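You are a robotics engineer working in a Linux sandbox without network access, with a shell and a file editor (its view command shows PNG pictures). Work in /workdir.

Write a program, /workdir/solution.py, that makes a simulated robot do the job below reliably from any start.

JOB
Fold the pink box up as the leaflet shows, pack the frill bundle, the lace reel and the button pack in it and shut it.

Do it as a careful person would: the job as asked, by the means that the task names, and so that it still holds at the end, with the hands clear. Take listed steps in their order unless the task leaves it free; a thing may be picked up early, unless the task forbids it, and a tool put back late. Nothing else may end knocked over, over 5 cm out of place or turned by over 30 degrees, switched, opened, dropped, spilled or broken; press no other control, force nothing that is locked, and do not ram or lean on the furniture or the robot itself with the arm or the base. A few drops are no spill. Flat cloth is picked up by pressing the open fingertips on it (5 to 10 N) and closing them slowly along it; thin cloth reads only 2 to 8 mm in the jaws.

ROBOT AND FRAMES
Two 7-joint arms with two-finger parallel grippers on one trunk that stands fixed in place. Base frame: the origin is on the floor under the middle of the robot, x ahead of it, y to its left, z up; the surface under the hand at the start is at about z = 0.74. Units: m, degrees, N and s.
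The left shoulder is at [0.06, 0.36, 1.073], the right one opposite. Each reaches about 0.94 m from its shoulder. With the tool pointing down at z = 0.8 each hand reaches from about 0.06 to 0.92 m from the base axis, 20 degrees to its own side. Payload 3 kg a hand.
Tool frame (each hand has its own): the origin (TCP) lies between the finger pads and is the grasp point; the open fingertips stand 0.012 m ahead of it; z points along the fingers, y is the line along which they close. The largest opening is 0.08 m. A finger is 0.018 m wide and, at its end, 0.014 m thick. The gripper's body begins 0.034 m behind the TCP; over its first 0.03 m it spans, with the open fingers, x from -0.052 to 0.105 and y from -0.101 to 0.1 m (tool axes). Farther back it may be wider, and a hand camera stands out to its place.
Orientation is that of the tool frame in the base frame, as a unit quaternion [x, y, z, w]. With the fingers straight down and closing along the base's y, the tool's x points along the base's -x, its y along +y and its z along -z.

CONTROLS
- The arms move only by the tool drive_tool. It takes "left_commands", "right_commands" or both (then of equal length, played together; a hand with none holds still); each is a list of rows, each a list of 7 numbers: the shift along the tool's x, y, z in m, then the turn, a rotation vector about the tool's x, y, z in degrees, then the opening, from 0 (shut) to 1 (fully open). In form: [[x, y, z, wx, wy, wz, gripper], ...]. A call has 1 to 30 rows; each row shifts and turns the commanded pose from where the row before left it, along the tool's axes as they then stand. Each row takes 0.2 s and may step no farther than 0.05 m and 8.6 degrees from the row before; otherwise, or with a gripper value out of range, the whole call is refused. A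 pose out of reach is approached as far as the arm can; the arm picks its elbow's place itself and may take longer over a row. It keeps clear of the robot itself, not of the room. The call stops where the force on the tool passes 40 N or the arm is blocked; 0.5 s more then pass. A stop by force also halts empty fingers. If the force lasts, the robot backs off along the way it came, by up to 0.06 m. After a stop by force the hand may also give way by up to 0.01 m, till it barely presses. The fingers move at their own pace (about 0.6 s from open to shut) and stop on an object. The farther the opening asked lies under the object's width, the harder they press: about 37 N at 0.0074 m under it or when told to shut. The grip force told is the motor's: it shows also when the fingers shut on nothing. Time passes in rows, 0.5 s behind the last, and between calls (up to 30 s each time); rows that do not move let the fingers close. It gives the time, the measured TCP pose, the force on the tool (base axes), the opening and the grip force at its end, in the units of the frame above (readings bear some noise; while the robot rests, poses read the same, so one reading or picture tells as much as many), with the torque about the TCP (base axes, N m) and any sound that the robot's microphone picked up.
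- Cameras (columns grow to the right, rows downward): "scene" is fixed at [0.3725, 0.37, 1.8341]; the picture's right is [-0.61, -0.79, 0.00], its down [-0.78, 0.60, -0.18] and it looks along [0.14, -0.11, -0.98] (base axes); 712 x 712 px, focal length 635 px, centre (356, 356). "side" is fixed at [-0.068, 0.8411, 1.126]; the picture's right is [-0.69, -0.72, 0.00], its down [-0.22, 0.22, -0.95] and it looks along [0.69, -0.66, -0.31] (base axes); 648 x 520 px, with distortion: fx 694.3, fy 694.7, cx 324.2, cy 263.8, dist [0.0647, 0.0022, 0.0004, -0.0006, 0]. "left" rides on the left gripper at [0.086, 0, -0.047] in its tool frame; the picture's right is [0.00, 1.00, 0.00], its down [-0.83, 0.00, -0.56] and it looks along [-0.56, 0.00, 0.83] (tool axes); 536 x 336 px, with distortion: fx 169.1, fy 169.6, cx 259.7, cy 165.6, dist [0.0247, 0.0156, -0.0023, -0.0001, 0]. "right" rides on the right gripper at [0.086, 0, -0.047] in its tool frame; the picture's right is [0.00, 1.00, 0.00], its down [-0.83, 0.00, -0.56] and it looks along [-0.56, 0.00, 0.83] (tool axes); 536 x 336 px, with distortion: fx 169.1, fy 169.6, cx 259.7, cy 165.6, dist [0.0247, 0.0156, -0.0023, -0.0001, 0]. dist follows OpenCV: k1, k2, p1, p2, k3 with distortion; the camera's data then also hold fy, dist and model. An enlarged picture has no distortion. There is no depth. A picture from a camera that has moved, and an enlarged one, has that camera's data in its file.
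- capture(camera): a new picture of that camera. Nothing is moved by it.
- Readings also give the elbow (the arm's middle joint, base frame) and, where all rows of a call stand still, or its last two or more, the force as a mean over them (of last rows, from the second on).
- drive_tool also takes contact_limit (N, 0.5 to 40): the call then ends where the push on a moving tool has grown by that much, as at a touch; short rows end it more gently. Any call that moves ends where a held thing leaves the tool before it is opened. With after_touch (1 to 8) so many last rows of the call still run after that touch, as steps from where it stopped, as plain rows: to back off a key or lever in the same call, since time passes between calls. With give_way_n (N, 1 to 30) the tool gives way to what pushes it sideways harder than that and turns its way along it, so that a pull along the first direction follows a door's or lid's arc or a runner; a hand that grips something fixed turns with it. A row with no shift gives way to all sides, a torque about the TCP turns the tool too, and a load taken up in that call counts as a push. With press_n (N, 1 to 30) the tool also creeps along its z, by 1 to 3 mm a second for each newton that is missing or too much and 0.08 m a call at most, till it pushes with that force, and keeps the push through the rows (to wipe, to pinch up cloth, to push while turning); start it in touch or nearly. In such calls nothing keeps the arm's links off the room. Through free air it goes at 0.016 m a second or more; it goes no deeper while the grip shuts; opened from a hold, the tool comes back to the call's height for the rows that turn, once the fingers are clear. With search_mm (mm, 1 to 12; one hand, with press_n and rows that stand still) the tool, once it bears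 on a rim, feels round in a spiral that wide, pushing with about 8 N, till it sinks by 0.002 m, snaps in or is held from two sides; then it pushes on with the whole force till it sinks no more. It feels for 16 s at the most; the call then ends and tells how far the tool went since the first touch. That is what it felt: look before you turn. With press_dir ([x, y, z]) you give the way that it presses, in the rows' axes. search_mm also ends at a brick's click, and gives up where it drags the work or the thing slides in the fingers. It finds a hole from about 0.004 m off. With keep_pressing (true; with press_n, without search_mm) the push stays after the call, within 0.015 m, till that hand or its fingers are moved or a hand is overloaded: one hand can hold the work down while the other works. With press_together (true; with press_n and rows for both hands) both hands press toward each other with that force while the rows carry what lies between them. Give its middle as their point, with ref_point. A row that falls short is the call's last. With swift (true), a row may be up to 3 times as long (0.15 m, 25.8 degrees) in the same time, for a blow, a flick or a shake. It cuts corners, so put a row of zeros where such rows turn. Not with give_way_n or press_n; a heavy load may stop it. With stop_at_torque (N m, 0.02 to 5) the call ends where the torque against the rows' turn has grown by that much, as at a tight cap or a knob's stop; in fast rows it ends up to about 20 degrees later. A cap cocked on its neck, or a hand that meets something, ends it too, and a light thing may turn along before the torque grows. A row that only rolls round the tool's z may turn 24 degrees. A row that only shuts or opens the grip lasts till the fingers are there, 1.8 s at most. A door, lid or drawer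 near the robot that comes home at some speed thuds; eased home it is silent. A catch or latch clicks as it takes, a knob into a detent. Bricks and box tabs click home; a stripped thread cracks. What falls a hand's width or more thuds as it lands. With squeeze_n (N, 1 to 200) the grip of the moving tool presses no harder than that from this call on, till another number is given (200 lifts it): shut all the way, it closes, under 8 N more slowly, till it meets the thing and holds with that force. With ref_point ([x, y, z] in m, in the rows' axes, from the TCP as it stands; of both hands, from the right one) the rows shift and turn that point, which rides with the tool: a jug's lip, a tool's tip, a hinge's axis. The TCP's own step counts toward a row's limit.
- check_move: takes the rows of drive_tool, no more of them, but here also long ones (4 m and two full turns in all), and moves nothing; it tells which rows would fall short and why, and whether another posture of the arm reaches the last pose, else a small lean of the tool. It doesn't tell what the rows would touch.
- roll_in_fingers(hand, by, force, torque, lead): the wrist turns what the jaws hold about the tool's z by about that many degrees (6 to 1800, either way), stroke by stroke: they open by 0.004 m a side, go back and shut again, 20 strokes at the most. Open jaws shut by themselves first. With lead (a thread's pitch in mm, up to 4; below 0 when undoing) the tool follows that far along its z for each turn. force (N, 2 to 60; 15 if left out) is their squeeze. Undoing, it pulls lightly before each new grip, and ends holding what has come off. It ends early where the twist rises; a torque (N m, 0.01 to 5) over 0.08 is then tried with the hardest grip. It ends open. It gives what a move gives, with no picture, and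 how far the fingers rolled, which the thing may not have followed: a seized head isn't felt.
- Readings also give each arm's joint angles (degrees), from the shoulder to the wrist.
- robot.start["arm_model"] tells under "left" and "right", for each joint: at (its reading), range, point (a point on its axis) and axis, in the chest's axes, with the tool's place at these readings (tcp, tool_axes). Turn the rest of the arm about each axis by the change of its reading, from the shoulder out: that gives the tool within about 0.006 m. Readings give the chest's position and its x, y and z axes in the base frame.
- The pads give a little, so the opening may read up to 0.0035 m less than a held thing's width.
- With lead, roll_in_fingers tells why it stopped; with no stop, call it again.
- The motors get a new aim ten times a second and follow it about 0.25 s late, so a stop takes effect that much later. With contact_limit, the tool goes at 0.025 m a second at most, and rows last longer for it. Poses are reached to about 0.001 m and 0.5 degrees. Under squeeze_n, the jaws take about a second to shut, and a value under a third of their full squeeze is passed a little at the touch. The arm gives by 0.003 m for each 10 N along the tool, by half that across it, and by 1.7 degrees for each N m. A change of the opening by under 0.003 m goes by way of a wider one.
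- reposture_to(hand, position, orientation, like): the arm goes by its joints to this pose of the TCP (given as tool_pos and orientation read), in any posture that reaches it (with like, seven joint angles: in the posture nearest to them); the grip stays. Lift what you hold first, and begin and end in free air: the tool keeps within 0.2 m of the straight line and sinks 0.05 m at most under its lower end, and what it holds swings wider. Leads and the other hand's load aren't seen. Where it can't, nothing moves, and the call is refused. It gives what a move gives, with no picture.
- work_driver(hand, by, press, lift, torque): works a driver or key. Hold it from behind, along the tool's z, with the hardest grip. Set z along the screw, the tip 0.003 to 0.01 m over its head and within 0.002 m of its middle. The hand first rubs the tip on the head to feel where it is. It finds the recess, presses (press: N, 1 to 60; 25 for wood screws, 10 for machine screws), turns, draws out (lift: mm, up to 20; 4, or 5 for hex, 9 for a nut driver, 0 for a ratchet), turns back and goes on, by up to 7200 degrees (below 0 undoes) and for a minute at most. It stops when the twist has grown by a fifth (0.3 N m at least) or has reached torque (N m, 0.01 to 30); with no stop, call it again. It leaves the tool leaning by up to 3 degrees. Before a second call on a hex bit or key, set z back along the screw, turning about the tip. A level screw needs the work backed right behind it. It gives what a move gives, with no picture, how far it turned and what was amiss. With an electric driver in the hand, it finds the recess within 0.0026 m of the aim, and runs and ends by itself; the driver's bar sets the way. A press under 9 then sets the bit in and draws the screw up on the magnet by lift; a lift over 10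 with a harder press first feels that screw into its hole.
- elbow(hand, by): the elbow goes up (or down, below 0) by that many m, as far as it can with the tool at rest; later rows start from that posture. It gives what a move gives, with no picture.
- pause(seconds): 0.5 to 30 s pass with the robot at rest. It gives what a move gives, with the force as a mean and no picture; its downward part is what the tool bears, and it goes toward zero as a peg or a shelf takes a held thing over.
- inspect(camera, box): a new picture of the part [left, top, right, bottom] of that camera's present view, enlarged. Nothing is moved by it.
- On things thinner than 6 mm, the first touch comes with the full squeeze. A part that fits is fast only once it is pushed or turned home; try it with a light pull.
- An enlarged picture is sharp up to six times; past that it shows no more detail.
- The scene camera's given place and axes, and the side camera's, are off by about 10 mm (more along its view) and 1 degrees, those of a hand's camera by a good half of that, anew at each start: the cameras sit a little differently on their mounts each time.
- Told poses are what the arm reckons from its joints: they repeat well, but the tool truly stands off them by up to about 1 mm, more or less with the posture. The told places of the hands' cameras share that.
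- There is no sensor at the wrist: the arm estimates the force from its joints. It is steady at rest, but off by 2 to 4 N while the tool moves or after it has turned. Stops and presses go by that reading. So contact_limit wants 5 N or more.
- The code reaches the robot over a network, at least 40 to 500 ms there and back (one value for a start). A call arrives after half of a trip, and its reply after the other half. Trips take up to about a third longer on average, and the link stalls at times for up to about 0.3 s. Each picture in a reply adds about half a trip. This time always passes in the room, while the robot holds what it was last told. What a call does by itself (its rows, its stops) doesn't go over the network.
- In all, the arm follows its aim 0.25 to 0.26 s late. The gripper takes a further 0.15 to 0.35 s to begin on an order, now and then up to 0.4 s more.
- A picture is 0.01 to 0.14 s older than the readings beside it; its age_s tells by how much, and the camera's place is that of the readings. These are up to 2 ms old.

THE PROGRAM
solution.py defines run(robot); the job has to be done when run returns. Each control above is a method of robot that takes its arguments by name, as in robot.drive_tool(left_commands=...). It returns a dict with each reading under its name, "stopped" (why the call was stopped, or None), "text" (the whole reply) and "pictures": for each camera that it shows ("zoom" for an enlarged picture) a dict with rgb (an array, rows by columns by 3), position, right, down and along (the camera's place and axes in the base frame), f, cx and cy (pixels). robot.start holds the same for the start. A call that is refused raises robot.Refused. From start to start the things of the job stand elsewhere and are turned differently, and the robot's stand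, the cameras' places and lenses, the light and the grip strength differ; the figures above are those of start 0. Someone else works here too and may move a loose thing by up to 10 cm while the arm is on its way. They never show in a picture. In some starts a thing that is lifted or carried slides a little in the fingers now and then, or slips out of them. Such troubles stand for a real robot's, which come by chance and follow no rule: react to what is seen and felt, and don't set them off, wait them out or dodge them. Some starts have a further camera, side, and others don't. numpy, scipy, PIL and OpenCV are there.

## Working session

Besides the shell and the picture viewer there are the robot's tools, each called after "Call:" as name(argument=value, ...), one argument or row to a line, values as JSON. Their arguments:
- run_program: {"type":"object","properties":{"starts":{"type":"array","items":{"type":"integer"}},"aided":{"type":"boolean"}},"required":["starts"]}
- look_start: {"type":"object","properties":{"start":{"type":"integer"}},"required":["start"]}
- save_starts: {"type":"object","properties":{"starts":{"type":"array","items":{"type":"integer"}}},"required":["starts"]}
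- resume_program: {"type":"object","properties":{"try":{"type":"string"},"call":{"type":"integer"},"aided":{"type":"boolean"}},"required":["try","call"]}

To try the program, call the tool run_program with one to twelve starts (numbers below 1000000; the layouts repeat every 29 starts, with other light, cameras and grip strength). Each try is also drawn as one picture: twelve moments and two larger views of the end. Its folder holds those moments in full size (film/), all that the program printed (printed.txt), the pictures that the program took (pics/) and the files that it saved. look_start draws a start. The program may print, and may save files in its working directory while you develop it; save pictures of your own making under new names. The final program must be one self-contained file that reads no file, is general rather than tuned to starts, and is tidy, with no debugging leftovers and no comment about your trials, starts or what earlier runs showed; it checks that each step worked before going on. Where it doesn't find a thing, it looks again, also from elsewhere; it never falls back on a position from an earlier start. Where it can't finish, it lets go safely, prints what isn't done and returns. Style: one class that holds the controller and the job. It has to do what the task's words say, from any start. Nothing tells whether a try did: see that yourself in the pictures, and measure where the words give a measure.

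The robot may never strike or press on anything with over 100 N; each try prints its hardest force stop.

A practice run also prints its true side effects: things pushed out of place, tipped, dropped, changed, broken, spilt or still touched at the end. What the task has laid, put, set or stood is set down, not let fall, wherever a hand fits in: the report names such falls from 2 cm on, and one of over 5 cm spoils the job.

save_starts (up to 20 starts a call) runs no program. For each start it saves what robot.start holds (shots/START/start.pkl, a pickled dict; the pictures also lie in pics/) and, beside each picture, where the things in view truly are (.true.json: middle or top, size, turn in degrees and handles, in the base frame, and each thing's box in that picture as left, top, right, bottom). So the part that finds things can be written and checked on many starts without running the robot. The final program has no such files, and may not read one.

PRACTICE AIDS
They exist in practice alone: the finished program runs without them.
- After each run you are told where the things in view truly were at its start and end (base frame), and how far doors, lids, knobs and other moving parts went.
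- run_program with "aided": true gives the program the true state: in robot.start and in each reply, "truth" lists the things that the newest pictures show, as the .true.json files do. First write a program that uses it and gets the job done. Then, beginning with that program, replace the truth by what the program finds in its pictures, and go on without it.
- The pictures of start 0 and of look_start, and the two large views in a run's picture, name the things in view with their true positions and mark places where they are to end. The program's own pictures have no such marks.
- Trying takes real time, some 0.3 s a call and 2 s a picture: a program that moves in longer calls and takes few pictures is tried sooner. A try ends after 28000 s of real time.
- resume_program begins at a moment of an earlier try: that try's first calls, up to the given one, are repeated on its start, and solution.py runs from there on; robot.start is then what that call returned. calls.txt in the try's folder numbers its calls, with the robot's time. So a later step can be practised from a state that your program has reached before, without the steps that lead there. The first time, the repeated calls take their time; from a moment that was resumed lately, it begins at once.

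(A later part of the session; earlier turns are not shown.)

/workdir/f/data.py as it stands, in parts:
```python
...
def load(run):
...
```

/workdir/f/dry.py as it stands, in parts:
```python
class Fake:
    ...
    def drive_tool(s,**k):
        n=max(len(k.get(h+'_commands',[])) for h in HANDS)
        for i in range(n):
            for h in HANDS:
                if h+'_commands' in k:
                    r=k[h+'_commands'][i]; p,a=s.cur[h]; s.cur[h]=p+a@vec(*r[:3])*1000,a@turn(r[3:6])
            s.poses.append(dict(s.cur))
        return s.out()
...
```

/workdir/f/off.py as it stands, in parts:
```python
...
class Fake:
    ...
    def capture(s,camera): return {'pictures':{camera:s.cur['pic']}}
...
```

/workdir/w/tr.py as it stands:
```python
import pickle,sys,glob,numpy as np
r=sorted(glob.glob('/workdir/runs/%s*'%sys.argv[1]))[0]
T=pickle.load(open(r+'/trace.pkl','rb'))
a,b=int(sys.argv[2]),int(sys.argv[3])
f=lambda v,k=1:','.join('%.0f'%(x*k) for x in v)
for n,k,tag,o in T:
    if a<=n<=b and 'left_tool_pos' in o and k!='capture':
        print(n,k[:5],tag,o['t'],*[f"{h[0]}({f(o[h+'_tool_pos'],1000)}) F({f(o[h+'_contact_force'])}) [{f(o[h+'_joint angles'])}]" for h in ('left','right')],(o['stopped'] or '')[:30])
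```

Call:
run_program(
  starts=[70,81,82,83,84,85,86],
  aided=true,
)

```text
start 70: the program ran to its end; ended at 940 s after 481 calls; force stops 1, the hardest at 40 N; side effects: none; picture: runs/117_start70/film.png
truly, at the start (base frame, m): pink box middle [0.527, 0.117, 0.741], turned -179.0 degrees; frill bundle middle [0.369, 0.333, 0.75], turned -104.0 degrees; pink box inside top [0.527, 0.115, 0.743], turned -179.0 degrees; lace reel middle [0.513, -0.315, 0.75], turned 19.0 degrees; button pack middle [0.411, -0.267, 0.75], turned -13.0 degrees; pink box inner wall middle [0.524, 0.284, 0.741], turned to -0.0 degrees (shut 90.0, open 0.0); pink box wall top middle [0.524, 0.255, 0.741], turned to -0.0 degrees (shut 90.0, open 0.0); pink box left front ear middle [0.653, 0.227, 0.741], turned to -0.0 degrees (shut 90.0, open 0.0); pink box front wall middle [0.525, 0.225, 0.741], turned to -0.0 degrees (shut 90.0, open 0.0); pink box left lid wing middle [0.649, -0.095, 0.741], turned to 0.0 degrees (shut 90.0, open 0.0); pink box lid flap middle [0.533, -0.193, 0.741], turned to 0.0 degrees (shut 90.0, open 0.0); pink box left side middle [0.655, 0.119, 0.741], turned to 0.0 degrees (shut 90.0, open 0.0); pink box right front ear middle [0.397, 0.222, 0.741], turned to -0.0 degrees (shut 90.0, open 0.0); box leaflet middle [0.803, 0.022, 0.873], turned -88.0 degrees; pink box lid middle [0.531, -0.094, 0.741], turned to 0.0 degrees (shut 90.0, open 0.0); yellow t-shirt middle [0.722, -0.444, 0.748], its own corners (two of the hem, then the upper outer ends) [[0.788, -0.323, 0.742], [0.781, -0.324, 0.756], [0.859, -0.424, 0.749], [0.868, -0.435, 0.75]], the middle of its top edge [0.626, -0.346, 0.763], 32% lying open
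truly, at the end (base frame, m): pink box middle [0.48, 0.035, 0.741], turned -180.0 degrees; frill bundle middle [0.513, 0.052, 0.753], turned 3.0 degrees; pink box inside top [0.48, 0.033, 0.743], turned -180.0 degrees; lace reel middle [0.515, -0.008, 0.753], turned -71.0 degrees; button pack middle [0.431, 0.001, 0.753], turned -90.0 degrees; pink box wall top middle [0.479, 0.114, 0.795], turned to 81.3 degrees (shut 90.0, open 0.0); pink box front wall middle [0.479, 0.117, 0.768], turned to 89.5 degrees (shut 90.0, open 0.0); pink box inner wall middle [0.479, 0.11, 0.769], turned to 97.9 degrees (shut 90.0, open 0.0); pink box lid flap middle [0.479, 0.106, 0.77], turned to 89.6 degrees (shut 90.0, open 0.0); pink box left front ear middle [0.552, 0.114, 0.768], turned to 89.6 degrees (shut 90.0, open 0.0); pink box right front ear middle [0.407, 0.113, 0.768], turned to 89.6 degrees (shut 90.0, open 0.0); pink box lid middle [0.48, 0.03, 0.794], turned to 90.6 degrees (shut 90.0, open 0.0); pink box left lid wing middle [0.577, 0.034, 0.773], turned to 88.2 degrees (shut 90.0, open 0.0); pink box right lid wing middle [0.382, 0.033, 0.773], turned to 88.0 degrees (shut 90.0, open 0.0); pink box left side middle [0.581, 0.035, 0.768], turned to 89.6 degrees (shut 90.0, open 0.0); pink box right side middle [0.378, 0.035, 0.768], turned to 89.3 degrees (shut 90.0, open 0.0)
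truly, parts that move: pink box inner wall turns from 90 (shut) to 0 (open) degrees: -0 at the start, -0 to 105.1 on the way, 97.9 at the end; pink box wall top turns from 90 (shut) to 0 (open) degrees: -0 at the start, -0 to 98 on the way, 81.3 at the end; pink box left front ear turns from 90 (shut) to 0 (open) degrees: -0 at the start, -25.2 to 143.5 on the way, 89.6 at the end; pink box front wall turns from 90 (shut) to 0 (open) degrees: -0 at the start, -0 to 90.5 on the way, 89.5 at the end; pink box left lid wing turns from 90 (shut) to 0 (open) degrees: 0 at the start, -0.1 to 150.5 on the way, 88.2 at the end; pink box lid flap turns from 90 (shut) to 0 (open) degrees: 0 at the start, -0.6 to 114.4 on the way, 89.6 at the end; pink box left side turns from 90 (shut) to 0 (open) degrees: 0 at the start, -0.1 to 145.4 on the way, 89.6 at the end; pink box right front ear turns from 90 (shut) to 0 (open) degrees: -0 at the start, -22.2 to 142.5 on the way, 89.6 at the end
0; 1; 2; 3; 4; 5; 6; 7; 8; 9; 10; 11; 12; 13;   STOP 300: F(-62,199,6) F(2,-1,2) g43.9 L(159,224,1) F(-1,1,-1) g43.9 fw=90 wt=81 iw=98 bw=7 fl=62 sF=90 wF=32 eFf=90 eFb=82 sN=89 eNf=90 eNb=81 |1,1 y0 t7
    []
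Trying again, as stopped in row 3 (right hand): the force on the tool passed its limit at 40 N (the readings are from after the stop); the commanded pose is now the measured one.
14; 15; 16; 17; 18; 19; 20; t 939.5 calls 481 88 eNb=90 |1,-0 y-0 t0

start 81: the program ran to its end; ended at 916 s after 457 calls; force stops 0; side effects: none; picture: runs/117_start81/film.png
truly, at the start (base frame, m): pink box middle [0.513, 0.079, 0.741], turned -178.0 degrees; frill bundle middle [0.502, 0.461, 0.75], turned 171.0 degrees; pink box inside top [0.513, 0.077, 0.743], turned -178.0 degrees; lace reel middle [0.406, -0.344, 0.75], turned 88.0 degrees; button pack middle [0.568, -0.331, 0.75], turned 93.0 degrees; pink box lid flap middle [0.526, -0.231, 0.741], turned to 0.0 degrees (shut 90.0, open 0.0); pink box wall top middle [0.507, 0.217, 0.741], turned to -0.0 degrees (shut 90.0, open 0.0); pink box inner wall middle [0.506, 0.246, 0.741], turned to -0.0 degrees (shut 90.0, open 0.0); pink box front wall middle [0.508, 0.187, 0.741], turned to -0.0 degrees (shut 90.0, open 0.0); pink box left front ear middle [0.636, 0.192, 0.741], turned to -0.0 degrees (shut 90.0, open 0.0); pink box lid middle [0.522, -0.132, 0.741], turned to 0.0 degrees (shut 90.0, open 0.0); pink box right lid wing middle [0.404, -0.14, 0.741], turned to 0.0 degrees (shut 90.0, open 0.0); pink box left lid wing middle [0.639, -0.131, 0.741], turned to 0.0 degrees (shut 90.0, open 0.0); pink box right front ear middle [0.38, 0.181, 0.741], turned to -0.0 degrees (shut 90.0, open 0.0); pink box left side middle [0.641, 0.084, 0.741], turned to 0.0 degrees (shut 90.0, open 0.0); box leaflet middle [0.806, 0.107, 0.873], turned -85.0 degrees
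truly, at the end (base frame, m): pink box middle [0.48, 0.035, 0.741], turned -180.0 degrees; frill bundle middle [0.513, 0.052, 0.753], turned 1.0 degrees; pink box inside top [0.48, 0.033, 0.743], turned -180.0 degrees; lace reel middle [0.516, -0.008, 0.753], turned -1.0 degrees; button pack middle [0.431, 0.002, 0.753], turned -90.0 degrees; pink box wall top middle [0.479, 0.114, 0.795], turned to 80.8 degrees (shut 90.0, open 0.0); pink box front wall middle [0.479, 0.117, 0.768], turned to 89.5 degrees (shut 90.0, open 0.0); pink box inner wall middle [0.479, 0.11, 0.77], turned to 98.3 degrees (shut 90.0, open 0.0); pink box lid flap middle [0.479, 0.106, 0.771], turned to 89.6 degrees (shut 90.0, open 0.0); pink box left front ear middle [0.552, 0.114, 0.768], turned to 89.6 degrees (shut 90.0, open 0.0); pink box right front ear middle [0.407, 0.113, 0.768], turned to 89.6 degrees (shut 90.0, open 0.0); pink box lid middle [0.48, 0.03, 0.794], turned to 90.6 degrees (shut 90.0, open 0.0); pink box left lid wing middle [0.578, 0.034, 0.774], turned to 88.3 degrees (shut 90.0, open 0.0); pink box right lid wing middle [0.382, 0.032, 0.774], turned to 88.0 degrees (shut 90.0, open 0.0); pink box left side middle [0.582, 0.036, 0.768], turned to 89.6 degrees (shut 90.0, open 0.0); pink box right side middle [0.378, 0.034, 0.768], turned to 89.3 degrees (shut 90.0, open 0.0)
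truly, parts that move: pink box lid flap turns from 90 (shut) to 0 (open) degrees: 0 at the start, -0.2 to 114.1 on the way, 89.6 at the end; pink box wall top turns from 90 (shut) to 0 (open) degrees: -0 at the start, -0 to 98.1 on the way, 80.8 at the end; pink box inner wall turns from 90 (shut) to 0 (open) degrees: -0 at the start, -0 to 108.5 on the way, 98.3 at the end; pink box front wall turns from 90 (shut) to 0 (open) degrees: -0 at the start, -0 to 90.5 on the way, 89.5 at the end; pink box left front ear turns from 90 (shut) to 0 (open) degrees: -0 at the start, -24.5 to 143.8 on the way, 89.6 at the end; pink box lid turns from 90 (shut) to 0 (open) degrees: 0 at the start, -1.7 to 90.6 on the way, 90.6 at the end; pink box right lid wing turns from 90 (shut) to 0 (open) degrees: 0 at the start, -0.1 to 146.4 on the way, 88 at the end; pink box left lid wing turns from 90 (shut) to 0 (open) degrees: 0 at the start, -0.1 to 150.7 on the way, 88.3 at the end
0; 1; 2; 3; 4; 5; 6; 7; 8; 9; 10; 11; 12; 13; 14; 15; 16; 17; 18; 19; 20; t 915.5 calls 457 90 eNb=90 |1,-0 y-0 t0

start 82: the program ran to its end; ended at 1017 s after 478 calls; force stops 0; side effects: none; picture: runs/117_start82/film.png
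truly, at the start (base frame, m): pink box middle [0.599, 0.122, 0.741], turned -162.0 degrees; frill bundle middle [0.477, 0.345, 0.75], turned 23.0 degrees; pink box inside top [0.599, 0.12, 0.743], turned -162.0 degrees; lace reel middle [0.698, -0.28, 0.75], turned 150.0 degrees; button pack middle [0.477, -0.159, 0.75], turned 102.0 degrees; pink box right lid wing middle [0.555, -0.119, 0.741], turned to 0.0 degrees (shut 90.0, open 0.0); pink box wall top middle [0.555, 0.253, 0.741], turned to -0.0 degrees (shut 90.0, open 0.0); pink box inner wall middle [0.546, 0.281, 0.741], turned to -0.0 degrees (shut 90.0, open 0.0); pink box front wall middle [0.564, 0.224, 0.741], turned to -0.0 degrees (shut 90.0, open 0.0); pink box right front ear middle [0.443, 0.183, 0.741], turned to -0.0 degrees (shut 90.0, open 0.0); pink box lid flap middle [0.696, -0.172, 0.741], turned to 0.0 degrees (shut 90.0, open 0.0); pink box lid middle [0.665, -0.079, 0.741], turned to 0.0 degrees (shut 90.0, open 0.0); pink box right back ear middle [0.511, -0.021, 0.741], turned to 0.0 degrees (shut 90.0, open 0.0); pink box left front ear middle [0.686, 0.264, 0.741], turned to -0.0 degrees (shut 90.0, open 0.0); pink box right side middle [0.477, 0.081, 0.741], turned to 0.0 degrees (shut 90.0, open 0.0); pink box back wall middle [0.633, 0.019, 0.741], turned to -0.0 degrees (shut 90.0, open 0.0)
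truly, at the end (base frame, m): pink box middle [0.479, 0.033, 0.741], turned -179.0 degrees; frill bundle middle [0.51, 0.052, 0.753], turned -177.0 degrees; pink box inside top [0.479, 0.032, 0.743], turned -179.0 degrees; lace reel middle [0.516, -0.007, 0.753], turned -29.0 degrees; button pack middle [0.43, 0.003, 0.753], turned -89.0 degrees; pink box wall top middle [0.478, 0.112, 0.795], turned to 81.0 degrees (shut 90.0, open 0.0); pink box front wall middle [0.478, 0.115, 0.768], turned to 89.5 degrees (shut 90.0, open 0.0); pink box inner wall middle [0.479, 0.108, 0.77], turned to 98.2 degrees (shut 90.0, open 0.0); pink box lid flap middle [0.479, 0.104, 0.77], turned to 89.1 degrees (shut 90.0, open 0.0); pink box left front ear middle [0.551, 0.113, 0.768], turned to 89.6 degrees (shut 90.0, open 0.0); pink box right front ear middle [0.406, 0.111, 0.768], turned to 89.6 degrees (shut 90.0, open 0.0); pink box lid middle [0.479, 0.028, 0.793], turned to 91.1 degrees (shut 90.0, open 0.0); pink box left lid wing middle [0.576, 0.032, 0.773], turned to 90.2 degrees (shut 90.0, open 0.0); pink box right lid wing middle [0.382, 0.03, 0.773], turned to 88.0 degrees (shut 90.0, open 0.0); pink box left side middle [0.581, 0.034, 0.768], turned to 89.6 degrees (shut 90.0, open 0.0); pink box right side middle [0.378, 0.032, 0.768], turned to 89.3 degrees (shut 90.0, open 0.0)
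truly, parts that move: pink box right lid wing turns from 90 (shut) to 0 (open) degrees: 0 at the start, -0.1 to 147 on the way, 88 at the end; pink box wall top turns from 90 (shut) to 0 (open) degrees: -0 at the start, -0 to 98.2 on the way, 81 at the end; pink box inner wall turns from 90 (shut) to 0 (open) degrees: -0 at the start, -0 to 109.5 on the way, 98.2 at the end; pink box front wall turns from 90 (shut) to 0 (open) degrees: -0 at the start, -0 to 90.5 on the way, 89.5 at the end; pink box right front ear turns from 90 (shut) to 0 (open) degrees: -0 at the start, -24 to 141.8 on the way, 89.6 at the end; pink box lid flap turns from 90 (shut) to 0 (open) degrees: 0 at the start, -0.8 to 113.3 on the way, 89.1 at the end; pink box lid turns from 90 (shut) to 0 (open) degrees: 0 at the start, -1.9 to 91.1 on the way, 91.1 at the end; pink box right back ear turns from 90 (shut) to 0 (open) degrees: 0 at the start, -24.3 to 143.4 on the way, 89.6 at the end
0; 1;  l? l?2;   settle 2 [0.3 3.2] [0.3 0.4]
3; 4; 5; 6; 7; 8; 9; 10; 11; 12; 13; 14; 15; 16;   look 0.99 e[ 1.3 -0.6 -0. ] bw=28/40 lid=16/0 
17; 18; 19;   settle 2 [0.3 2. ] [0.3 0.7]
20; t 1016.1 calls 478 90 eNb=90 |1,-0 y-0 t0

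start 83: the program ran to its end; ended at 864 s after 435 calls; force stops 0; side effects: none; picture: runs/117_start83/film.png
truly, at the start (base frame, m): pink box middle [0.686, 0.084, 0.741], turned 170.0 degrees; frill bundle middle [0.619, 0.407, 0.75], turned -171.0 degrees; pink box inside top [0.685, 0.083, 0.743], turned 170.0 degrees; lace reel middle [0.651, -0.43, 0.75], turned 176.0 degrees; button pack middle [0.493, -0.326, 0.75], turned -15.0 degrees; pink box right front ear middle [0.578, 0.212, 0.741], turned to -0.0 degrees (shut 90.0, open 0.0); pink box right side middle [0.559, 0.106, 0.741], turned to 0.0 degrees (shut 90.0, open 0.0); pink box lid flap middle [0.633, -0.221, 0.741], turned to 0.0 degrees (shut 90.0, open 0.0); pink box front wall middle [0.704, 0.191, 0.741], turned to -0.0 degrees (shut 90.0, open 0.0); pink box right back ear middle [0.541, 0.0, 0.741], turned to 0.0 degrees (shut 90.0, open 0.0); pink box wall top middle [0.709, 0.221, 0.741], turned to -0.0 degrees (shut 90.0, open 0.0); pink box lid middle [0.65, -0.124, 0.741], turned to 0.0 degrees (shut 90.0, open 0.0); pink box inner wall middle [0.714, 0.249, 0.741], turned to -0.0 degrees (shut 90.0, open 0.0); pink box left lid wing middle [0.765, -0.147, 0.741], turned to 0.0 degrees (shut 90.0, open 0.0); pink box right lid wing middle [0.533, -0.107, 0.741], turned to 0.0 degrees (shut 90.0, open 0.0); pink box back wall middle [0.667, -0.022, 0.741], turned to -0.0 degrees (shut 90.0, open 0.0)
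truly, at the end (base frame, m): pink box middle [0.515, 0.033, 0.741], turned -179.0 degrees; frill bundle middle [0.549, 0.047, 0.753], turned 4.0 degrees; pink box inside top [0.515, 0.031, 0.743], turned -179.0 degrees; lace reel middle [0.549, -0.011, 0.753], turned 86.0 degrees; button pack middle [0.464, -0.002, 0.753], turned -89.0 degrees; pink box wall top middle [0.514, 0.111, 0.795], turned to 80.5 degrees (shut 90.0, open 0.0); pink box front wall middle [0.514, 0.115, 0.768], turned to 89.5 degrees (shut 90.0, open 0.0); pink box lid flap middle [0.514, 0.104, 0.772], turned to 90.1 degrees (shut 90.0, open 0.0); pink box inner wall middle [0.514, 0.107, 0.77], turned to 98.6 degrees (shut 90.0, open 0.0); pink box left front ear middle [0.586, 0.112, 0.768], turned to 89.6 degrees (shut 90.0, open 0.0); pink box right front ear middle [0.441, 0.11, 0.768], turned to 89.6 degrees (shut 90.0, open 0.0); pink box lid middle [0.515, 0.028, 0.794], turned to 90.1 degrees (shut 90.0, open 0.0); pink box left lid wing middle [0.613, 0.032, 0.774], turned to 87.9 degrees (shut 90.0, open 0.0); pink box right lid wing middle [0.417, 0.03, 0.774], turned to 87.9 degrees (shut 90.0, open 0.0); pink box left side middle [0.617, 0.034, 0.768], turned to 89.3 degrees (shut 90.0, open 0.0); pink box right side middle [0.413, 0.032, 0.768], turned to 89.3 degrees (shut 90.0, open 0.0)
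truly, parts that move: pink box right front ear turns from 90 (shut) to 0 (open) degrees: -0 at the start, -18.6 to 144.8 on the way, 89.6 at the end; pink box right side turns from 90 (shut) to 0 (open) degrees: 0 at the start, -1.8 to 144.5 on the way, 89.3 at the end; pink box lid flap turns from 90 (shut) to 0 (open) degrees: 0 at the start, -5.2 to 110.4 on the way, 90.1 at the end; pink box front wall turns from 90 (shut) to 0 (open) degrees: -0 at the start, -0 to 90.5 on the way, 89.5 at the end; pink box right back ear turns from 90 (shut) to 0 (open) degrees: 0 at the start, -18.9 to 140.6 on the way, 89.7 at the end; pink box wall top turns from 90 (shut) to 0 (open) degrees: -0 at the start, -0 to 97.8 on the way, 80.5 at the end; pink box lid turns from 90 (shut) to 0 (open) degrees: 0 at the start, -0.7 to 90.1 on the way, 90.1 at the end; pink box inner wall turns from 90 (shut) to 0 (open) degrees: -0 at the start, -0 to 109.9 on the way, 98.6 at the end
0; 1; 2; 3; 4; 5; 6; 7; 8; 9; 10; 11; 12; 13; 14; 15; 16; 17;   look 0.98 e[ 3.  -0.4  0.1]  BAD
  look 0.97 e[ 3.4  1.4 -0. ]  BAD
18; 19;   settle 1 [0.5 2.6] [0.4 0.9]
20; t 864.0 calls 435 0 eNb=90 |-0,-0 y-0 t0

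start 84: the program ran to its end; ended at 1078 s after 530 calls; force stops 2, the hardest at 40 N; side effects: none; picture: runs/117_start84/film.png
truly, at the start (base frame, m): pink box middle [0.462, 0.058, 0.741], turned -169.0 degrees; frill bundle middle [0.602, 0.29, 0.75], turned -176.0 degrees; pink box inside top [0.463, 0.056, 0.743], turned -169.0 degrees; lace reel middle [0.659, -0.253, 0.75], turned -88.0 degrees; button pack middle [0.457, -0.342, 0.75], turned -90.0 degrees; pink box left front ear middle [0.568, 0.188, 0.741], turned to -0.0 degrees (shut 90.0, open 0.0); pink box front wall middle [0.442, 0.164, 0.741], turned to -0.0 degrees (shut 90.0, open 0.0); pink box wall top middle [0.436, 0.194, 0.741], turned to -0.0 degrees (shut 90.0, open 0.0); pink box inner wall middle [0.431, 0.223, 0.741], turned to -0.0 degrees (shut 90.0, open 0.0); pink box lid flap middle [0.521, -0.246, 0.741], turned to 0.0 degrees (shut 90.0, open 0.0); pink box left side middle [0.588, 0.082, 0.741], turned to 0.0 degrees (shut 90.0, open 0.0); pink box left lid wing middle [0.618, -0.131, 0.741], turned to 0.0 degrees (shut 90.0, open 0.0); pink box lid middle [0.502, -0.149, 0.741], turned to 0.0 degrees (shut 90.0, open 0.0); pink box right front ear middle [0.317, 0.14, 0.741], turned to -0.0 degrees (shut 90.0, open 0.0); pink box left back ear middle [0.608, -0.024, 0.741], turned to 0.0 degrees (shut 90.0, open 0.0); pink box right side middle [0.337, 0.034, 0.741], turned to 0.0 degrees (shut 90.0, open 0.0)
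truly, at the end (base frame, m): pink box middle [0.48, 0.044, 0.741], turned -179.0 degrees; frill bundle middle [0.512, 0.062, 0.753], turned 1.0 degrees; pink box inside top [0.48, 0.042, 0.743], turned -179.0 degrees; lace reel middle [0.516, 0.0, 0.753], turned -147.0 degrees; button pack middle [0.429, 0.012, 0.753], turned 91.0 degrees; pink box wall top middle [0.479, 0.122, 0.795], turned to 81.1 degrees (shut 90.0, open 0.0); pink box front wall middle [0.479, 0.126, 0.768], turned to 89.5 degrees (shut 90.0, open 0.0); pink box inner wall middle [0.479, 0.119, 0.769], turned to 98.0 degrees (shut 90.0, open 0.0); pink box lid flap middle [0.479, 0.115, 0.77], turned to 89.1 degrees (shut 90.0, open 0.0); pink box left front ear middle [0.551, 0.123, 0.768], turned to 89.6 degrees (shut 90.0, open 0.0); pink box right front ear middle [0.406, 0.121, 0.768], turned to 89.6 degrees (shut 90.0, open 0.0); pink box lid middle [0.48, 0.039, 0.793], turned to 91.1 degrees (shut 90.0, open 0.0); pink box left lid wing middle [0.577, 0.043, 0.773], turned to 88.6 degrees (shut 90.0, open 0.0); pink box right lid wing middle [0.382, 0.041, 0.773], turned to 88.0 degrees (shut 90.0, open 0.0); pink box left side middle [0.581, 0.045, 0.768], turned to 89.7 degrees (shut 90.0, open 0.0); pink box right side middle [0.378, 0.043, 0.768], turned to 89.3 degrees (shut 90.0, open 0.0)
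truly, parts that move: pink box left front ear turns from 90 (shut) to 0 (open) degrees: -0 at the start, -27.2 to 143.7 on the way, 89.6 at the end; pink box front wall turns from 90 (shut) to 0 (open) degrees: -0 at the start, -0 to 90.5 on the way, 89.5 at the end; pink box wall top turns from 90 (shut) to 0 (open) degrees: -0 at the start, -0 to 98.1 on the way, 81.1 at the end; pink box inner wall turns from 90 (shut) to 0 (open) degrees: -0 at the start, -0 to 108.6 on the way, 98 at the end; pink box lid flap turns from 90 (shut) to 0 (open) degrees: 0 at the start, -0.6 to 112.7 on the way, 89.1 at the end; pink box left side turns from 90 (shut) to 0 (open) degrees: 0 at the start, 0 to 146.1 on the way, 89.7 at the end; pink box left lid wing turns from 90 (shut) to 0 (open) degrees: 0 at the start, 0 to 150.9 on the way, 88.6 at the end; pink box lid turns from 90 (shut) to 0 (open) degrees: 0 at the start, -0.8 to 91.1 on the way, 91.1 at the end
0; 1;  l? l? l? l? l? l?2; 3;   STOP 133: F(-72,-24,5) F(4,-1,8) g44.1 L(154,0,10) F(1,0,0) g44.1 sF=33 |-10,0 y0 t0
    []
Trying again, as stopped in row 6 (left hand): the force on the tool passed its limit at 40 N (the readings are from after the stop); the commanded pose is now the measured one.
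4; 5; 6; 7; 8; 9; 10; 11; 12; 13; 14; 15; 16; 17; 18; 19;   settle 1 [0.4 2.3] [0.6 0.4]
20;   STOP 497: F(0,-85,53) F(-1,0,3) g69.8 L(-10,38,105) F(-1,1,1) g67.5 fw=90 wt=81 iw=98 bw=90 lid=51 fl=62 sF=90 wF=89 eFf=90 eFb=90 sN=89 wN=87 eNf=90 eNb=84 |-0,-0 y-0 t0
    []
Trying again, as stopped in row 3 (left hand): the force on the tool passed its limit at 40 N (the readings are from after the stop); the commanded pose is now the measured one.
  look 0.95 e[-0.1  0.1  0.2] wt=5/81 iw=1/98 bw=52/70 lid=2/25 
t 1077.4 calls 530 89 eNb=90 |-0,0 y-0 t0

start 85: the program ran to its end; ended at 1110 s after 548 calls; force stops 4, the hardest at 40 N; side effects: none; picture: runs/117_start85/film.png
truly, at the start (base frame, m): pink box middle [0.474, 0.026, 0.741], turned -162.0 degrees; frill bundle middle [0.519, 0.344, 0.75], turned -41.0 degrees; pink box inside top [0.475, 0.024, 0.743], turned -162.0 degrees; lace reel middle [0.522, -0.373, 0.75], turned 35.0 degrees; button pack middle [0.497, -0.494, 0.75], turned 128.0 degrees; pink box left side middle [0.596, 0.066, 0.741], turned to 0.0 degrees (shut 90.0, open 0.0); pink box left front ear middle [0.561, 0.168, 0.741], turned to -0.0 degrees (shut 90.0, open 0.0); pink box front wall middle [0.44, 0.128, 0.741], turned to -0.0 degrees (shut 90.0, open 0.0); pink box wall top middle [0.43, 0.157, 0.741], turned to -0.0 degrees (shut 90.0, open 0.0); pink box inner wall middle [0.421, 0.185, 0.741], turned to -0.0 degrees (shut 90.0, open 0.0); pink box left back ear middle [0.63, -0.036, 0.741], turned to 0.0 degrees (shut 90.0, open 0.0); pink box back wall middle [0.508, -0.077, 0.741], turned to -0.0 degrees (shut 90.0, open 0.0); pink box right side middle [0.353, -0.015, 0.741], turned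 to 0.0 degrees (shut 90.0, open 0.0); pink box right front ear middle [0.319, 0.087, 0.741], turned to -0.0 degrees (shut 90.0, open 0.0); pink box right lid wing middle [0.431, -0.215, 0.741], turned to 0.0 degrees (shut 90.0, open 0.0); pink box lid flap middle [0.572, -0.268, 0.741], turned to 0.0 degrees (shut 90.0, open 0.0)
truly, at the end (base frame, m): pink box middle [0.481, 0.034, 0.741], turned -180.0 degrees; frill bundle middle [0.512, 0.049, 0.753], turned -179.0 degrees; pink box inside top [0.481, 0.032, 0.743], turned -180.0 degrees; lace reel middle [0.517, -0.01, 0.753], turned -54.0 degrees; button pack middle [0.432, 0.002, 0.753], turned -90.0 degrees; pink box wall top middle [0.48, 0.113, 0.795], turned to 81.0 degrees (shut 90.0, open 0.0); pink box front wall middle [0.48, 0.116, 0.768], turned to 89.5 degrees (shut 90.0, open 0.0); pink box inner wall middle [0.48, 0.109, 0.77], turned to 98.1 degrees (shut 90.0, open 0.0); pink box lid flap middle [0.481, 0.105, 0.771], turned to 89.3 degrees (shut 90.0, open 0.0); pink box right front ear middle [0.408, 0.112, 0.768], turned to 89.6 degrees (shut 90.0, open 0.0); pink box left front ear middle [0.553, 0.113, 0.768], turned to 89.6 degrees (shut 90.0, open 0.0); pink box lid middle [0.481, 0.029, 0.794], turned to 90.9 degrees (shut 90.0, open 0.0); pink box right lid wing middle [0.383, 0.031, 0.773], turned to 88.0 degrees (shut 90.0, open 0.0); pink box left lid wing middle [0.578, 0.033, 0.773], turned to 89.2 degrees (shut 90.0, open 0.0); pink box right side middle [0.379, 0.033, 0.768], turned to 89.3 degrees (shut 90.0, open 0.0); pink box left side middle [0.583, 0.035, 0.768], turned to 89.5 degrees (shut 90.0, open 0.0)
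truly, parts that move: pink box left side turns from 90 (shut) to 0 (open) degrees: 0 at the start, 0 to 146.3 on the way, 89.5 at the end; pink box left front ear turns from 90 (shut) to 0 (open) degrees: -0 at the start, -27.8 to 146.3 on the way, 89.6 at the end; pink box front wall turns from 90 (shut) to 0 (open) degrees: -0 at the start, -0 to 90.5 on the way, 89.5 at the end; pink box wall top turns from 90 (shut) to 0 (open) degrees: -0 at the start, -0 to 98.2 on the way, 81 at the end; pink box inner wall turns from 90 (shut) to 0 (open) degrees: -0 at the start, -0 to 109.5 on the way, 98.1 at the end; pink box left back ear turns from 90 (shut) to 0 (open) degrees: 0 at the start, -27.7 to 141.2 on the way, 89.6 at the end; pink box back wall turns from 90 (shut) to 0 (open) degrees: -0 at the start, -1.9 to 90.5 on the way, 89.7 at the end; pink box right side turns from 90 (shut) to 0 (open) degrees: 0 at the start, 0 to 145.8 on the way, 89.3 at the end
0; 1; 2; 3;   STOP 101: F(-70,-24,5) F(0,2,-2) g43.7 L(158,1,1) F(0,0,-0) g43.9 sF=33 |-6,-0 y0 t0
    []
Trying again, as stopped in row 14 (left hand): the force on the tool passed its limit at 40 N (the readings are from after the stop); the commanded pose is now the measured one.
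  STOP 120: F(-71,-25,6) F(3,1,-3) g43.4 L(156,0,1) F(1,0,1) g43.9  |-7,-0 y-0 t0
    []
Trying again, as stopped in row 14 (left hand): the force on the tool passed its limit at 40 N (the readings are from after the stop); the commanded pose is now the measured one.
4; 5; 6; 7; 8; 9; 10;   settle 2 [2.2 1.4] [0.8 1.1]
11; 12; 13;   STOP 342: F(-62,199,6) F(1,2,-2) g43.4 L(155,224,1) F(0,1,0) g43.7 fw=90 wt=81 iw=98 bw=8 fl=62 sF=90 wF=34 eFf=90 eFb=81 sN=89 eNf=90 eNb=83 |-0,-0 y0 t8
    []
Trying again, as stopped in row 5 (right hand): the force on the tool passed its limit at 40 N (the readings are from after the stop); the commanded pose is now the measured one.
  look 0.98 e[ 0.1 -1.3 -0.3] wt=65/81 
  STOP 362: F(-61,199,5) F(2,3,-2) g43.4 L(153,225,0) F(0,0,0) g43.7  |0,-0 y0 t6
    []
Trying again, as stopped in row 6 (right hand): the force on the tool passed its limit at 40 N (the readings are from after the stop); the commanded pose is now the measured one.
14; 15; 16; 17; 18; 19; 20; t 1109.6 calls 548 =88 eNb=90 |0,-0 y0 t0

start 86: the program ran to its end; ended at 1107 s after 508 calls; force stops 2, the hardest at 40 N; side effects: none; picture: runs/117_start86/film.png
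truly, at the start (base frame, m): pink box middle [0.511, 0.177, 0.741], turned -168.0 degrees; frill bundle middle [0.444, 0.42, 0.75], turned 11.0 degrees; pink box inside top [0.511, 0.175, 0.743], turned -168.0 degrees; lace reel middle [0.365, -0.267, 0.75], turned -53.0 degrees; button pack middle [0.317, -0.103, 0.75], turned -152.0 degrees; pink box lid flap middle [0.574, -0.127, 0.741], turned to 0.0 degrees (shut 90.0, open 0.0); pink box right lid wing middle [0.44, -0.057, 0.741], turned to 0.0 degrees (shut 90.0, open 0.0); pink box lid middle [0.554, -0.03, 0.741], turned to 0.0 degrees (shut 90.0, open 0.0); pink box front wall middle [0.489, 0.283, 0.741], turned to -0.0 degrees (shut 90.0, open 0.0); pink box wall top middle [0.482, 0.312, 0.741], turned to -0.0 degrees (shut 90.0, open 0.0); pink box inner wall middle [0.476, 0.341, 0.741], turned to -0.0 degrees (shut 90.0, open 0.0); pink box right front ear middle [0.363, 0.256, 0.741], turned to -0.0 degrees (shut 90.0, open 0.0); pink box right side middle [0.385, 0.15, 0.741], turned to 0.0 degrees (shut 90.0, open 0.0); pink box left lid wing middle [0.669, -0.009, 0.741], turned to 0.0 degrees (shut 90.0, open 0.0); pink box left front ear middle [0.614, 0.308, 0.741], turned to -0.0 degrees (shut 90.0, open 0.0); pink box back wall middle [0.533, 0.071, 0.741], turned to -0.0 degrees (shut 90.0, open 0.0)
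truly, at the end (base frame, m): pink box middle [0.478, 0.045, 0.741], turned -179.0 degrees; frill bundle middle [0.509, 0.062, 0.753], turned -179.0 degrees; pink box inside top [0.478, 0.043, 0.743], turned -179.0 degrees; lace reel middle [0.514, 0.003, 0.753], turned -141.0 degrees; button pack middle [0.428, 0.013, 0.753], turned 90.0 degrees; pink box wall top middle [0.477, 0.123, 0.795], turned to 80.8 degrees (shut 90.0, open 0.0); pink box front wall middle [0.477, 0.127, 0.768], turned to 89.5 degrees (shut 90.0, open 0.0); pink box inner wall middle [0.477, 0.12, 0.77], turned to 98.3 degrees (shut 90.0, open 0.0); pink box lid flap middle [0.477, 0.116, 0.771], turned to 89.3 degrees (shut 90.0, open 0.0); pink box left front ear middle [0.55, 0.124, 0.768], turned to 89.6 degrees (shut 90.0, open 0.0); pink box right front ear middle [0.405, 0.122, 0.768], turned to 89.6 degrees (shut 90.0, open 0.0); pink box lid middle [0.478, 0.04, 0.794], turned to 90.9 degrees (shut 90.0, open 0.0); pink box left lid wing middle [0.576, 0.044, 0.773], turned to 89.2 degrees (shut 90.0, open 0.0); pink box right lid wing middle [0.381, 0.042, 0.773], turned to 88.0 degrees (shut 90.0, open 0.0); pink box left side middle [0.58, 0.046, 0.768], turned to 89.6 degrees (shut 90.0, open 0.0); pink box right side middle [0.376, 0.044, 0.768], turned to 89.3 degrees (shut 90.0, open 0.0)
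truly, parts that move: pink box lid flap turns from 90 (shut) to 0 (open) degrees: 0 at the start, -0.3 to 113 on the way, 89.3 at the end; pink box right lid wing turns from 90 (shut) to 0 (open) degrees: 0 at the start, -0.1 to 148 on the way, 88 at the end; pink box lid turns from 90 (shut) to 0 (open) degrees: 0 at the start, -1.4 to 90.9 on the way, 90.9 at the end; pink box front wall turns from 90 (shut) to 0 (open) degrees: -0 at the start, -0 to 90.5 on the way, 89.5 at the end; pink box wall top turns from 90 (shut) to 0 (open) degrees: -0 at the start, -0 to 98.3 on the way, 80.8 at the end; pink box inner wall turns from 90 (shut) to 0 (open) degrees: -0 at the start, -0 to 110.3 on the way, 98.3 at the end; pink box right front ear turns from 90 (shut) to 0 (open) degrees: -0 at the start, -22.2 to 143.3 on the way, 89.6 at the end; pink box right side turns from 90 (shut) to 0 (open) degrees: 0 at the start, 0 to 145.9 on the way, 89.3 at the end
0; 1; 2;   settle 1 [0.4 2.1] [0.5 0.5]
3;   STOP 116: F(-71,-24,6) F(-1,1,-1) g44.0 L(155,0,11) F(0,-1,-1) g44.0 sF=32 |-7,-2 y0 t0
    []
Trying again, as stopped in row 6 (left hand): the force on the tool passed its limit at 40 N (the readings are from after the stop); the commanded pose is now the measured one.
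4; 5; 6; 7; 8; 9; 10; 11; 12; 13; 14; 15; 16; 17; 18;  l?  settle 1 [0.5 2.4] [0.5 0.7]
19; 20;   STOP 473: F(-1,-85,54) F(-1,-1,2) g70.0 L(-10,38,104) F(-2,1,1) g67.8 fw=90 wt=80 iw=99 bw=90 lid=51 fl=62 sF=90 wF=89 eFf=90 eFb=90 sN=89 wN=87 eNf=90 eNb=85 |1,-1 y0 t0
    []
Trying again, as stopped in row 2 (left hand): the force on the tool passed its limit at 40 N (the readings are from after the stop); the commanded pose is now the measured one.
  look 0.93 e[ 0.2 -0.8 -0.1] wt=14/81 iw=1/98 bw=53/70 lid=17/26 
t 1106.1 calls 508 89 eNb=90 |0,-1 y-0 t0
```

```bash
cd /workdir; python3 w/tr.py 117_start84 488 499 | cut -c1-200; python3 w/tr.py 117_start86 470 474| cut -c1-200; cat > w/pf.py <<'E'
import pickle,sys,glob,numpy as np
for r in sorted(glob.glob('/workdir/runs/10[457]_*')+glob.glob('/workdir/runs/117_*')):
    try: T=pickle.load(open(r+'/trace.pkl','rb'))
    except: continue
    out=[]
    for st in (2,3,12,13):
        C=[(n,o) for n,k,tag,o in T if tag==st and k=='drive_tool']
        P,Q=('right','left') if st in(2,12) else ('left','right')
        if r.endswith('start73'): P,Q=Q,P
        # first call where P pressing
        i=[j for j,(n,o) in enumerate(C) if o[P+'_tool_pos'][2]<0.76 and o[Q+'_tool_pos'][2]<0.752+0.03 and o[P+'_finger_gap']<0.05 and o[P+'_finger_gap']>0.04]
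        if not i: out.append(' '*22); continue
        o=C[i[0]][1]; N=o[P+'_contact_force'][2]
        mp=max(np.linalg.norm(o[P+'_contact_force']) for n,o in C); mq=max(abs(o[Q+'_contact_force'][0]) for n,o in C)
        out.append('N%3.0f P%3.0f Q%3.0f %-8s'%(N,mp,mq,''.join(o['stopped'].split('(')[1][0] for n,o in C if o['stopped'] and 'limit' in o['stopped'])))
    print(r[-11:],*out)
E
python3 w/pf.py
```

```text
488 drive 20 970.1 l(480,120,817) F(1,-1,2) [15,20,6,139,88,39,-149] r(480,-300,982) F(-0,2,1) [-17,-15,25,148,9,46,-88] 
489 drive 20 972.8 l(480,122,803) F(-1,2,20) [17,22,4,138,89,40,-151] r(480,-300,982) F(-0,2,0) [-17,-15,25,148,9,46,-88] 
490 drive 20 976.1 l(480,121,802) F(-2,2,19) [17,22,4,138,89,40,-151] r(490,-237,919) F(1,0,2) [-20,6,18,144,70,62,-55] 
491 drive 20 977.9 l(480,122,802) F(-0,1,16) [17,22,4,138,89,40,-151] r(490,-189,882) F(1,1,2) [-19,13,25,142,76,55,-58] 
492 drive 20 984.1 l(480,122,802) F(-0,2,15) [17,22,4,138,89,40,-151] r(490,15,932) F(1,-1,1) [6,13,34,132,53,24,-9] 
493 drive 20 986.2 l(480,122,802) F(-0,3,14) [17,22,4,138,89,40,-151] r(490,-8,937) F(1,-0,2) [-16,20,41,135,98,55,-62] 
494 drive 20 988.9 l(480,122,801) F(-0,3,14) [17,22,4,138,89,40,-151] r(490,-34,873) F(1,0,6) [-16,30,36,134,95,55,-70] 
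495 drive 20 992.2 l(480,122,801) F(-1,4,13) [17,22,4,138,89,40,-151] r(490,-54,858) F(0,-1,1) [-4,20,34,135,80,29,-47] 
496 drive 20 995.1 l(480,122,801) F(-2,5,14) [17,22,4,138,89,40,-151] r(490,-14,856) F(1,-1,0) [15,20,24,133,44,18,-5] 
497 drive 20 996.4 l(480,122,802) F(1,0,3) [17,22,4,138,89,40,-151] r(490,-14,856) F(1,-1,1) [15,20,24,133,44,18,-5] stopped in row 3 (left hand): 
498 drive 20 997.9 l(480,122,802) F(0,1,3) [17,22,4,138,89,40,-151] r(490,-14,856) F(0,-0,1) [15,20,24,133,44,18,-5] 
499 drive 20 999.6 l(480,154,834) F(2,-1,1) [15,16,2,142,83,42,-147] r(490,-33,896) F(0,0,2) [13,13,23,136,43,23,-4] 
470 drive 20 1010.3 l(481,123,802) F(-1,4,14) [-8,25,29,138,83,31,-151] r(490,-32,872) F(2,-2,4) [19,24,1,134,103,69,-68] 
471 drive 20 1013.5 l(481,123,802) F(-0,4,12) [-8,25,29,138,83,31,-150] r(490,-53,858) F(1,-2,3) [28,17,0,135,87,38,-48] 
472 drive 20 1016.5 l(481,123,802) F(1,3,12) [-8,25,29,138,83,31,-150] r(490,-13,855) F(1,-0,2) [40,19,-1,131,58,24,-14] 
473 drive 20 1017.8 l(480,123,802) F(1,1,2) [-8,25,29,138,83,31,-151] r(490,-13,855) F(2,-1,1) [40,19,-1,131,58,24,-14] stopped in row 2 (left hand): 
474 drive 20 1020.0 l(481,123,802) F(1,1,4) [-8,25,29,138,83,31,-151] r(490,-14,856) F(2,-1,2) [40,19,-1,131,58,24,-14] 
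104_start67 N 24 P 27 Q 12          N 23 P 25 Q 14          N 24 P 25 Q 16          N 22 P 25 Q 17         
104_start73 N 29 P 33 Q 16          N 24 P 26 Q 22 l        N 24 P 29 Q 13          N 25 P 27 Q 23         
104_start75 N 25 P 26 Q 18          N 23 P 26 Q 10          N 25 P 25 Q 17          N 22 P 25 Q 14         
104_start78 N 24 P 27 Q 17          N 21 P 22 Q 17          N 23 P 24 Q 15          N 22 P 25 Q 15         
105_start59 N 22 P 25 Q 15          N 23 P 27 Q 16          N 26 P 28 Q 18          N 24 P 27 Q 18         
105_start61 N 23 P 26 Q 18          N 22 P 23 Q 19          N 25 P 27 Q 18          N 22 P 24 Q 19         
105_start62 N 21 P 24 Q 16          N 25 P 27 Q 15          N 23 P 25 Q 20          N 23 P 26 Q 17         
105_start63 N 22 P 27 Q 17          N 26 P 28 Q 16          N 20 P 23 Q 14          N 24 P 26 Q 20         
105_start65 N 22 P 25 Q 12          N 23 P 24 Q 16          N 27 P 29 Q 18          N 22 P 25 Q 17         
105_start68 N 21 P 24 Q 15          N 23 P 24 Q 14          N 22 P 24 Q 16          N 21 P 24 Q 13         
107_start69 N 21 P 24 Q 18          N 22 P 24 Q 14          N 22 P 24 Q 14          N 24 P 26 Q 18         
107_start70 N 19 P 22 Q 16          N 24 P 27 Q 16          N 18 P 21 Q 15          N 24 P 27 Q 15         
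107_start72 N 23 P 26 Q 15          N 25 P 28 Q 16 l        N 21 P 25 Q 14          N 25 P 28 Q 17         
107_start74 N 23 P 24 Q 15          N 22 P 24 Q 16          N 21 P 24 Q 16          N 24 P 27 Q 14         
107_start77 N 25 P 27 Q 17          N 22 P 26 Q 16          N 24 P 26 Q 18          N 22 P 24 Q 19         
107_start79 N 24 P 25 Q 19          N 24 P 25 Q 12          N 22 P 24 Q 18          N 24 P 25 Q 18         
107_start80                                                                                            
117_start70 N 21 P 23 Q 16          N 23 P 26 Q 15          N 22 P 22 Q 14          N 25 P 29 Q 17 r       
117_start81 N 21 P 25 Q 15          N 22 P 23 Q 17          N 28 P 30 Q 17          N 22 P 25 Q 17         
117_start82 N 25 P 26 Q 16          N 25 P 27 Q 14          N 22 P 22 Q 15          N 25 P 28 Q 16         
117_start83 N 22 P 23 Q 17          N 21 P 22 Q 16          N 24 P 26 Q 18          N 22 P 25 Q 16         
117_start84 N 24 P 26 Q 18          N 24 P 26 Q 16 l        N 24 P 25 Q 17          N 21 P 24 Q 15         
117_start85 N 22 P 25 Q 17          N 21 P 24 Q 14 ll       N 23 P 26 Q 14          N 22 P 25 Q 17 rr      
117_start86 N 21 P 22 Q 18          N 22 P 24 Q 15 l        N 26 P 27 Q 18          N 22 P 26 Q 16         
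```

```bash
cd /workdir; python3 w/tr.py 116 20 23 | cut -c1-150; for s in 70 81 82 83 85; do python3 - <<E
import pickle,numpy as np
T=pickle.load(open('runs/117_start$s/trace.pkl','rb'))
C=[(n,o) for n,k,tag,o in T if tag==20 and k=='drive_tool']
i=[j for j,(n,o) in enumerate(C) if o['left_tool_pos'][2]<0.805][0]
for n,o in C[i+7:i+9]: print($s,n,np.round(np.array(o['left_tool_pos'])*1000,1),o['left_contact_force'],o['left_joint angles'])
E
done; python3 w/tr.py 117_start85 96 102 | cut -c1-170;  python3 w/tr.py 117_start85 339 343 | cut -c1-170; grep -n "^ *49[67]\b" runs/117_start84/calls.txt | cut -c1-400; ls runs/117_start84
```

```text
20 drive 20 970.2 l(479,122,801) F(-2,6,9) [3,23,19,138,87,35,-151] r(490,-54,857) F(-1,-1,0) [-107,-24,134,135,95,54,-48] 
21 drive 20 973.1 l(479,122,801) F(-2,6,10) [3,23,19,138,87,35,-151] r(490,-14,855) F(0,0,-0) [-96,-28,133,129,77,39,-24] 
22 drive 20 974.6 l(478,124,808) F(-1,4,-2) [2,22,19,139,86,35,-150] r(490,-14,855) F(0,-0,-0) [-96,-28,133,129,77,39,-24] 
23 drive 20 976.1 l(477,203,825) F(-1,3,-4) [1,14,14,145,71,32,-140] r(490,-14,855) F(-0,-0,0) [-96,-28,133,129,77,39,-24] 
70 455 [481.5 121.6 816.2] [0.4, 0.8, -1.5] [8.2, 20.4, 12.9, 138.6, 85.1, 37.8, -148.3]
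70 456 [482.5 123.  802.8] [-2.7, 2.4, 12.1] [8.0, 22.7, 12.9, 137.6, 86.8, 37.4, -151.2]
81 431 [479.7 121.8 816.8] [1.2, -1.6, 1.6] [3.6, 20.4, 17.7, 139.1, 85.2, 36.1, -148.7]
81 432 [481.1 123.2 802.6] [-2.1, -0.1, 18.6] [3.5, 23.1, 17.4, 137.9, 86.2, 35.8, -150.9]
82 451 [479.5 121.  817.1] [-1.1, 0.2, -0.4] [-10.8, 22.9, 32.5, 139.2, 81.7, 30.4, -147.8]
82 452 [480.7 122.3 802.9] [-4.2, 2.1, 14.4] [-10.7, 25.7, 32.0, 138.1, 82.5, 29.7, -150.2]
83 409 [514.9 121.5 817.5] [0.3, -1.5, 1.7] [13.7, 22.8, 6.0, 133.5, 82.9, 40.0, -144.9]
83 410 [515.1 122.3 803.5] [-2.8, 0.2, 15.1] [15.1, 25.0, 4.4, 132.5, 84.7, 40.5, -147.2]
85 521 [479.2 121.8 816.4] [2.0, 2.4, -1.5] [34.5, 20.1, -13.4, 139.0, 90.8, 45.1, -148.9]
85 522 [480.4 122.7 803.7] [-0.5, 4.0, 13.1] [33.8, 22.4, -13.0, 138.0, 92.3, 45.8, -150.9]
96 drive 3 168.6 l(546,57,757) F(-7,2,22) [17,40,13,110,-2,44,30] r(323,31,758) F(0,-1,1) [51,27,4,140,-8,14,62] 
97 drive 3 170.5 l(546,57,757) F(-7,2,21) [17,40,13,110,-2,44,30] r(323,31,755) F(1,-2,6) [51,27,4,140,-8,13,62] 
98 drive 3 172.2 l(546,56,757) F(-6,1,21) [17,40,13,110,-2,44,30] r(304,30,758) F(0,-1,1) [52,26,4,142,-8,13,64] 
99 drive 3 174.1 l(546,56,757) F(-6,2,21) [17,40,13,110,-2,44,30] r(305,31,753) F(-0,0,2) [53,27,4,142,-8,12,64] 
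100 drive 3 175.0 l(546,56,757) F(-5,2,21) [17,40,13,110,-2,44,30] r(305,31,753) F(-0,1,2) [53,27,4,142,-8,12,64] 
101 drive 3 178.5 l(550,56,757) F(-0,-2,-2) [18,41,13,109,-2,43,31] r(319,30,753) F(-0,-0,-0) [51,27,4,140,-8,13,62] stopped in row 14 (left hand):
102 drive 3 180.2 l(550,56,757) F(-0,-3,-1) [18,41,13,109,-2,43,31] r(319,30,753) F(-0,1,0) [51,27,4,140,-8,13,62] 
339 drive 13 661.5 l(543,-2,757) F(-10,4,20) [25,44,10,102,2,47,33] r(319,-27,758) F(1,-0,1) [-82,-30,145,144,59,20,9] 
340 drive 13 663.2 l(543,-2,757) F(-9,4,20) [25,44,10,102,2,47,33] r(318,-28,754) F(0,1,0) [-83,-31,146,144,61,20,8] 
341 drive 13 664.1 l(543,-2,757) F(-9,5,20) [25,44,10,102,1,47,33] r(319,-28,753) F(-0,-0,1) [-81,-32,145,144,62,20,6] 
342 drive 13 665.7 l(543,-2,757) F(-1,-2,-2) [25,44,10,103,2,47,33] r(323,-28,752) F(-0,-1,0) [-82,-32,144,143,62,21,6] stopped in row 5 (right hand):
343 drive 13 667.4 l(543,-3,757) F(-1,-3,-1) [25,44,10,103,1,46,33] r(323,-28,752) F(-1,0,0) [-82,-32,144,143,62,21,6] 
496:496 995.1 s drive_tool
497:497 996.4 s drive_tool
calls.txt
film
film.png
log.pkl
pics
printed.txt
snaps.pkl
solution.py
trace.pkl
```

```bash
cd /workdir; cat > solution.py <<'E'
def run(robot):
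    def sh(o): print(o['t'],o['left_tool_pos'],o['left_contact_force'],o['left_wrist_torque'],o['right_contact_force'],o['stopped'],[(x['name'][9:],x['now']) for x in (o['truth']['things'] if isinstance(o['truth'],dict) else o['truth']) if x['name'] in('pink box lid','pink box lid flap')])
    sh(robot.start)
    robot.capture(camera='side'); robot.capture(camera='right'); robot.capture(camera='scene')
    o=robot.drive_tool(left_commands=[[-0.0012,0,-0.0026,0,0,0,0.875]]*4); sh(o); print(o['text'][:600])
E
ls runs/117_start84/film runs/117_start84/pics | tail -8
```

```text
556_left.json
556_left.png
557_right.json
557_right.png
585_left.json
585_left.png
586_right.json
586_right.png
```

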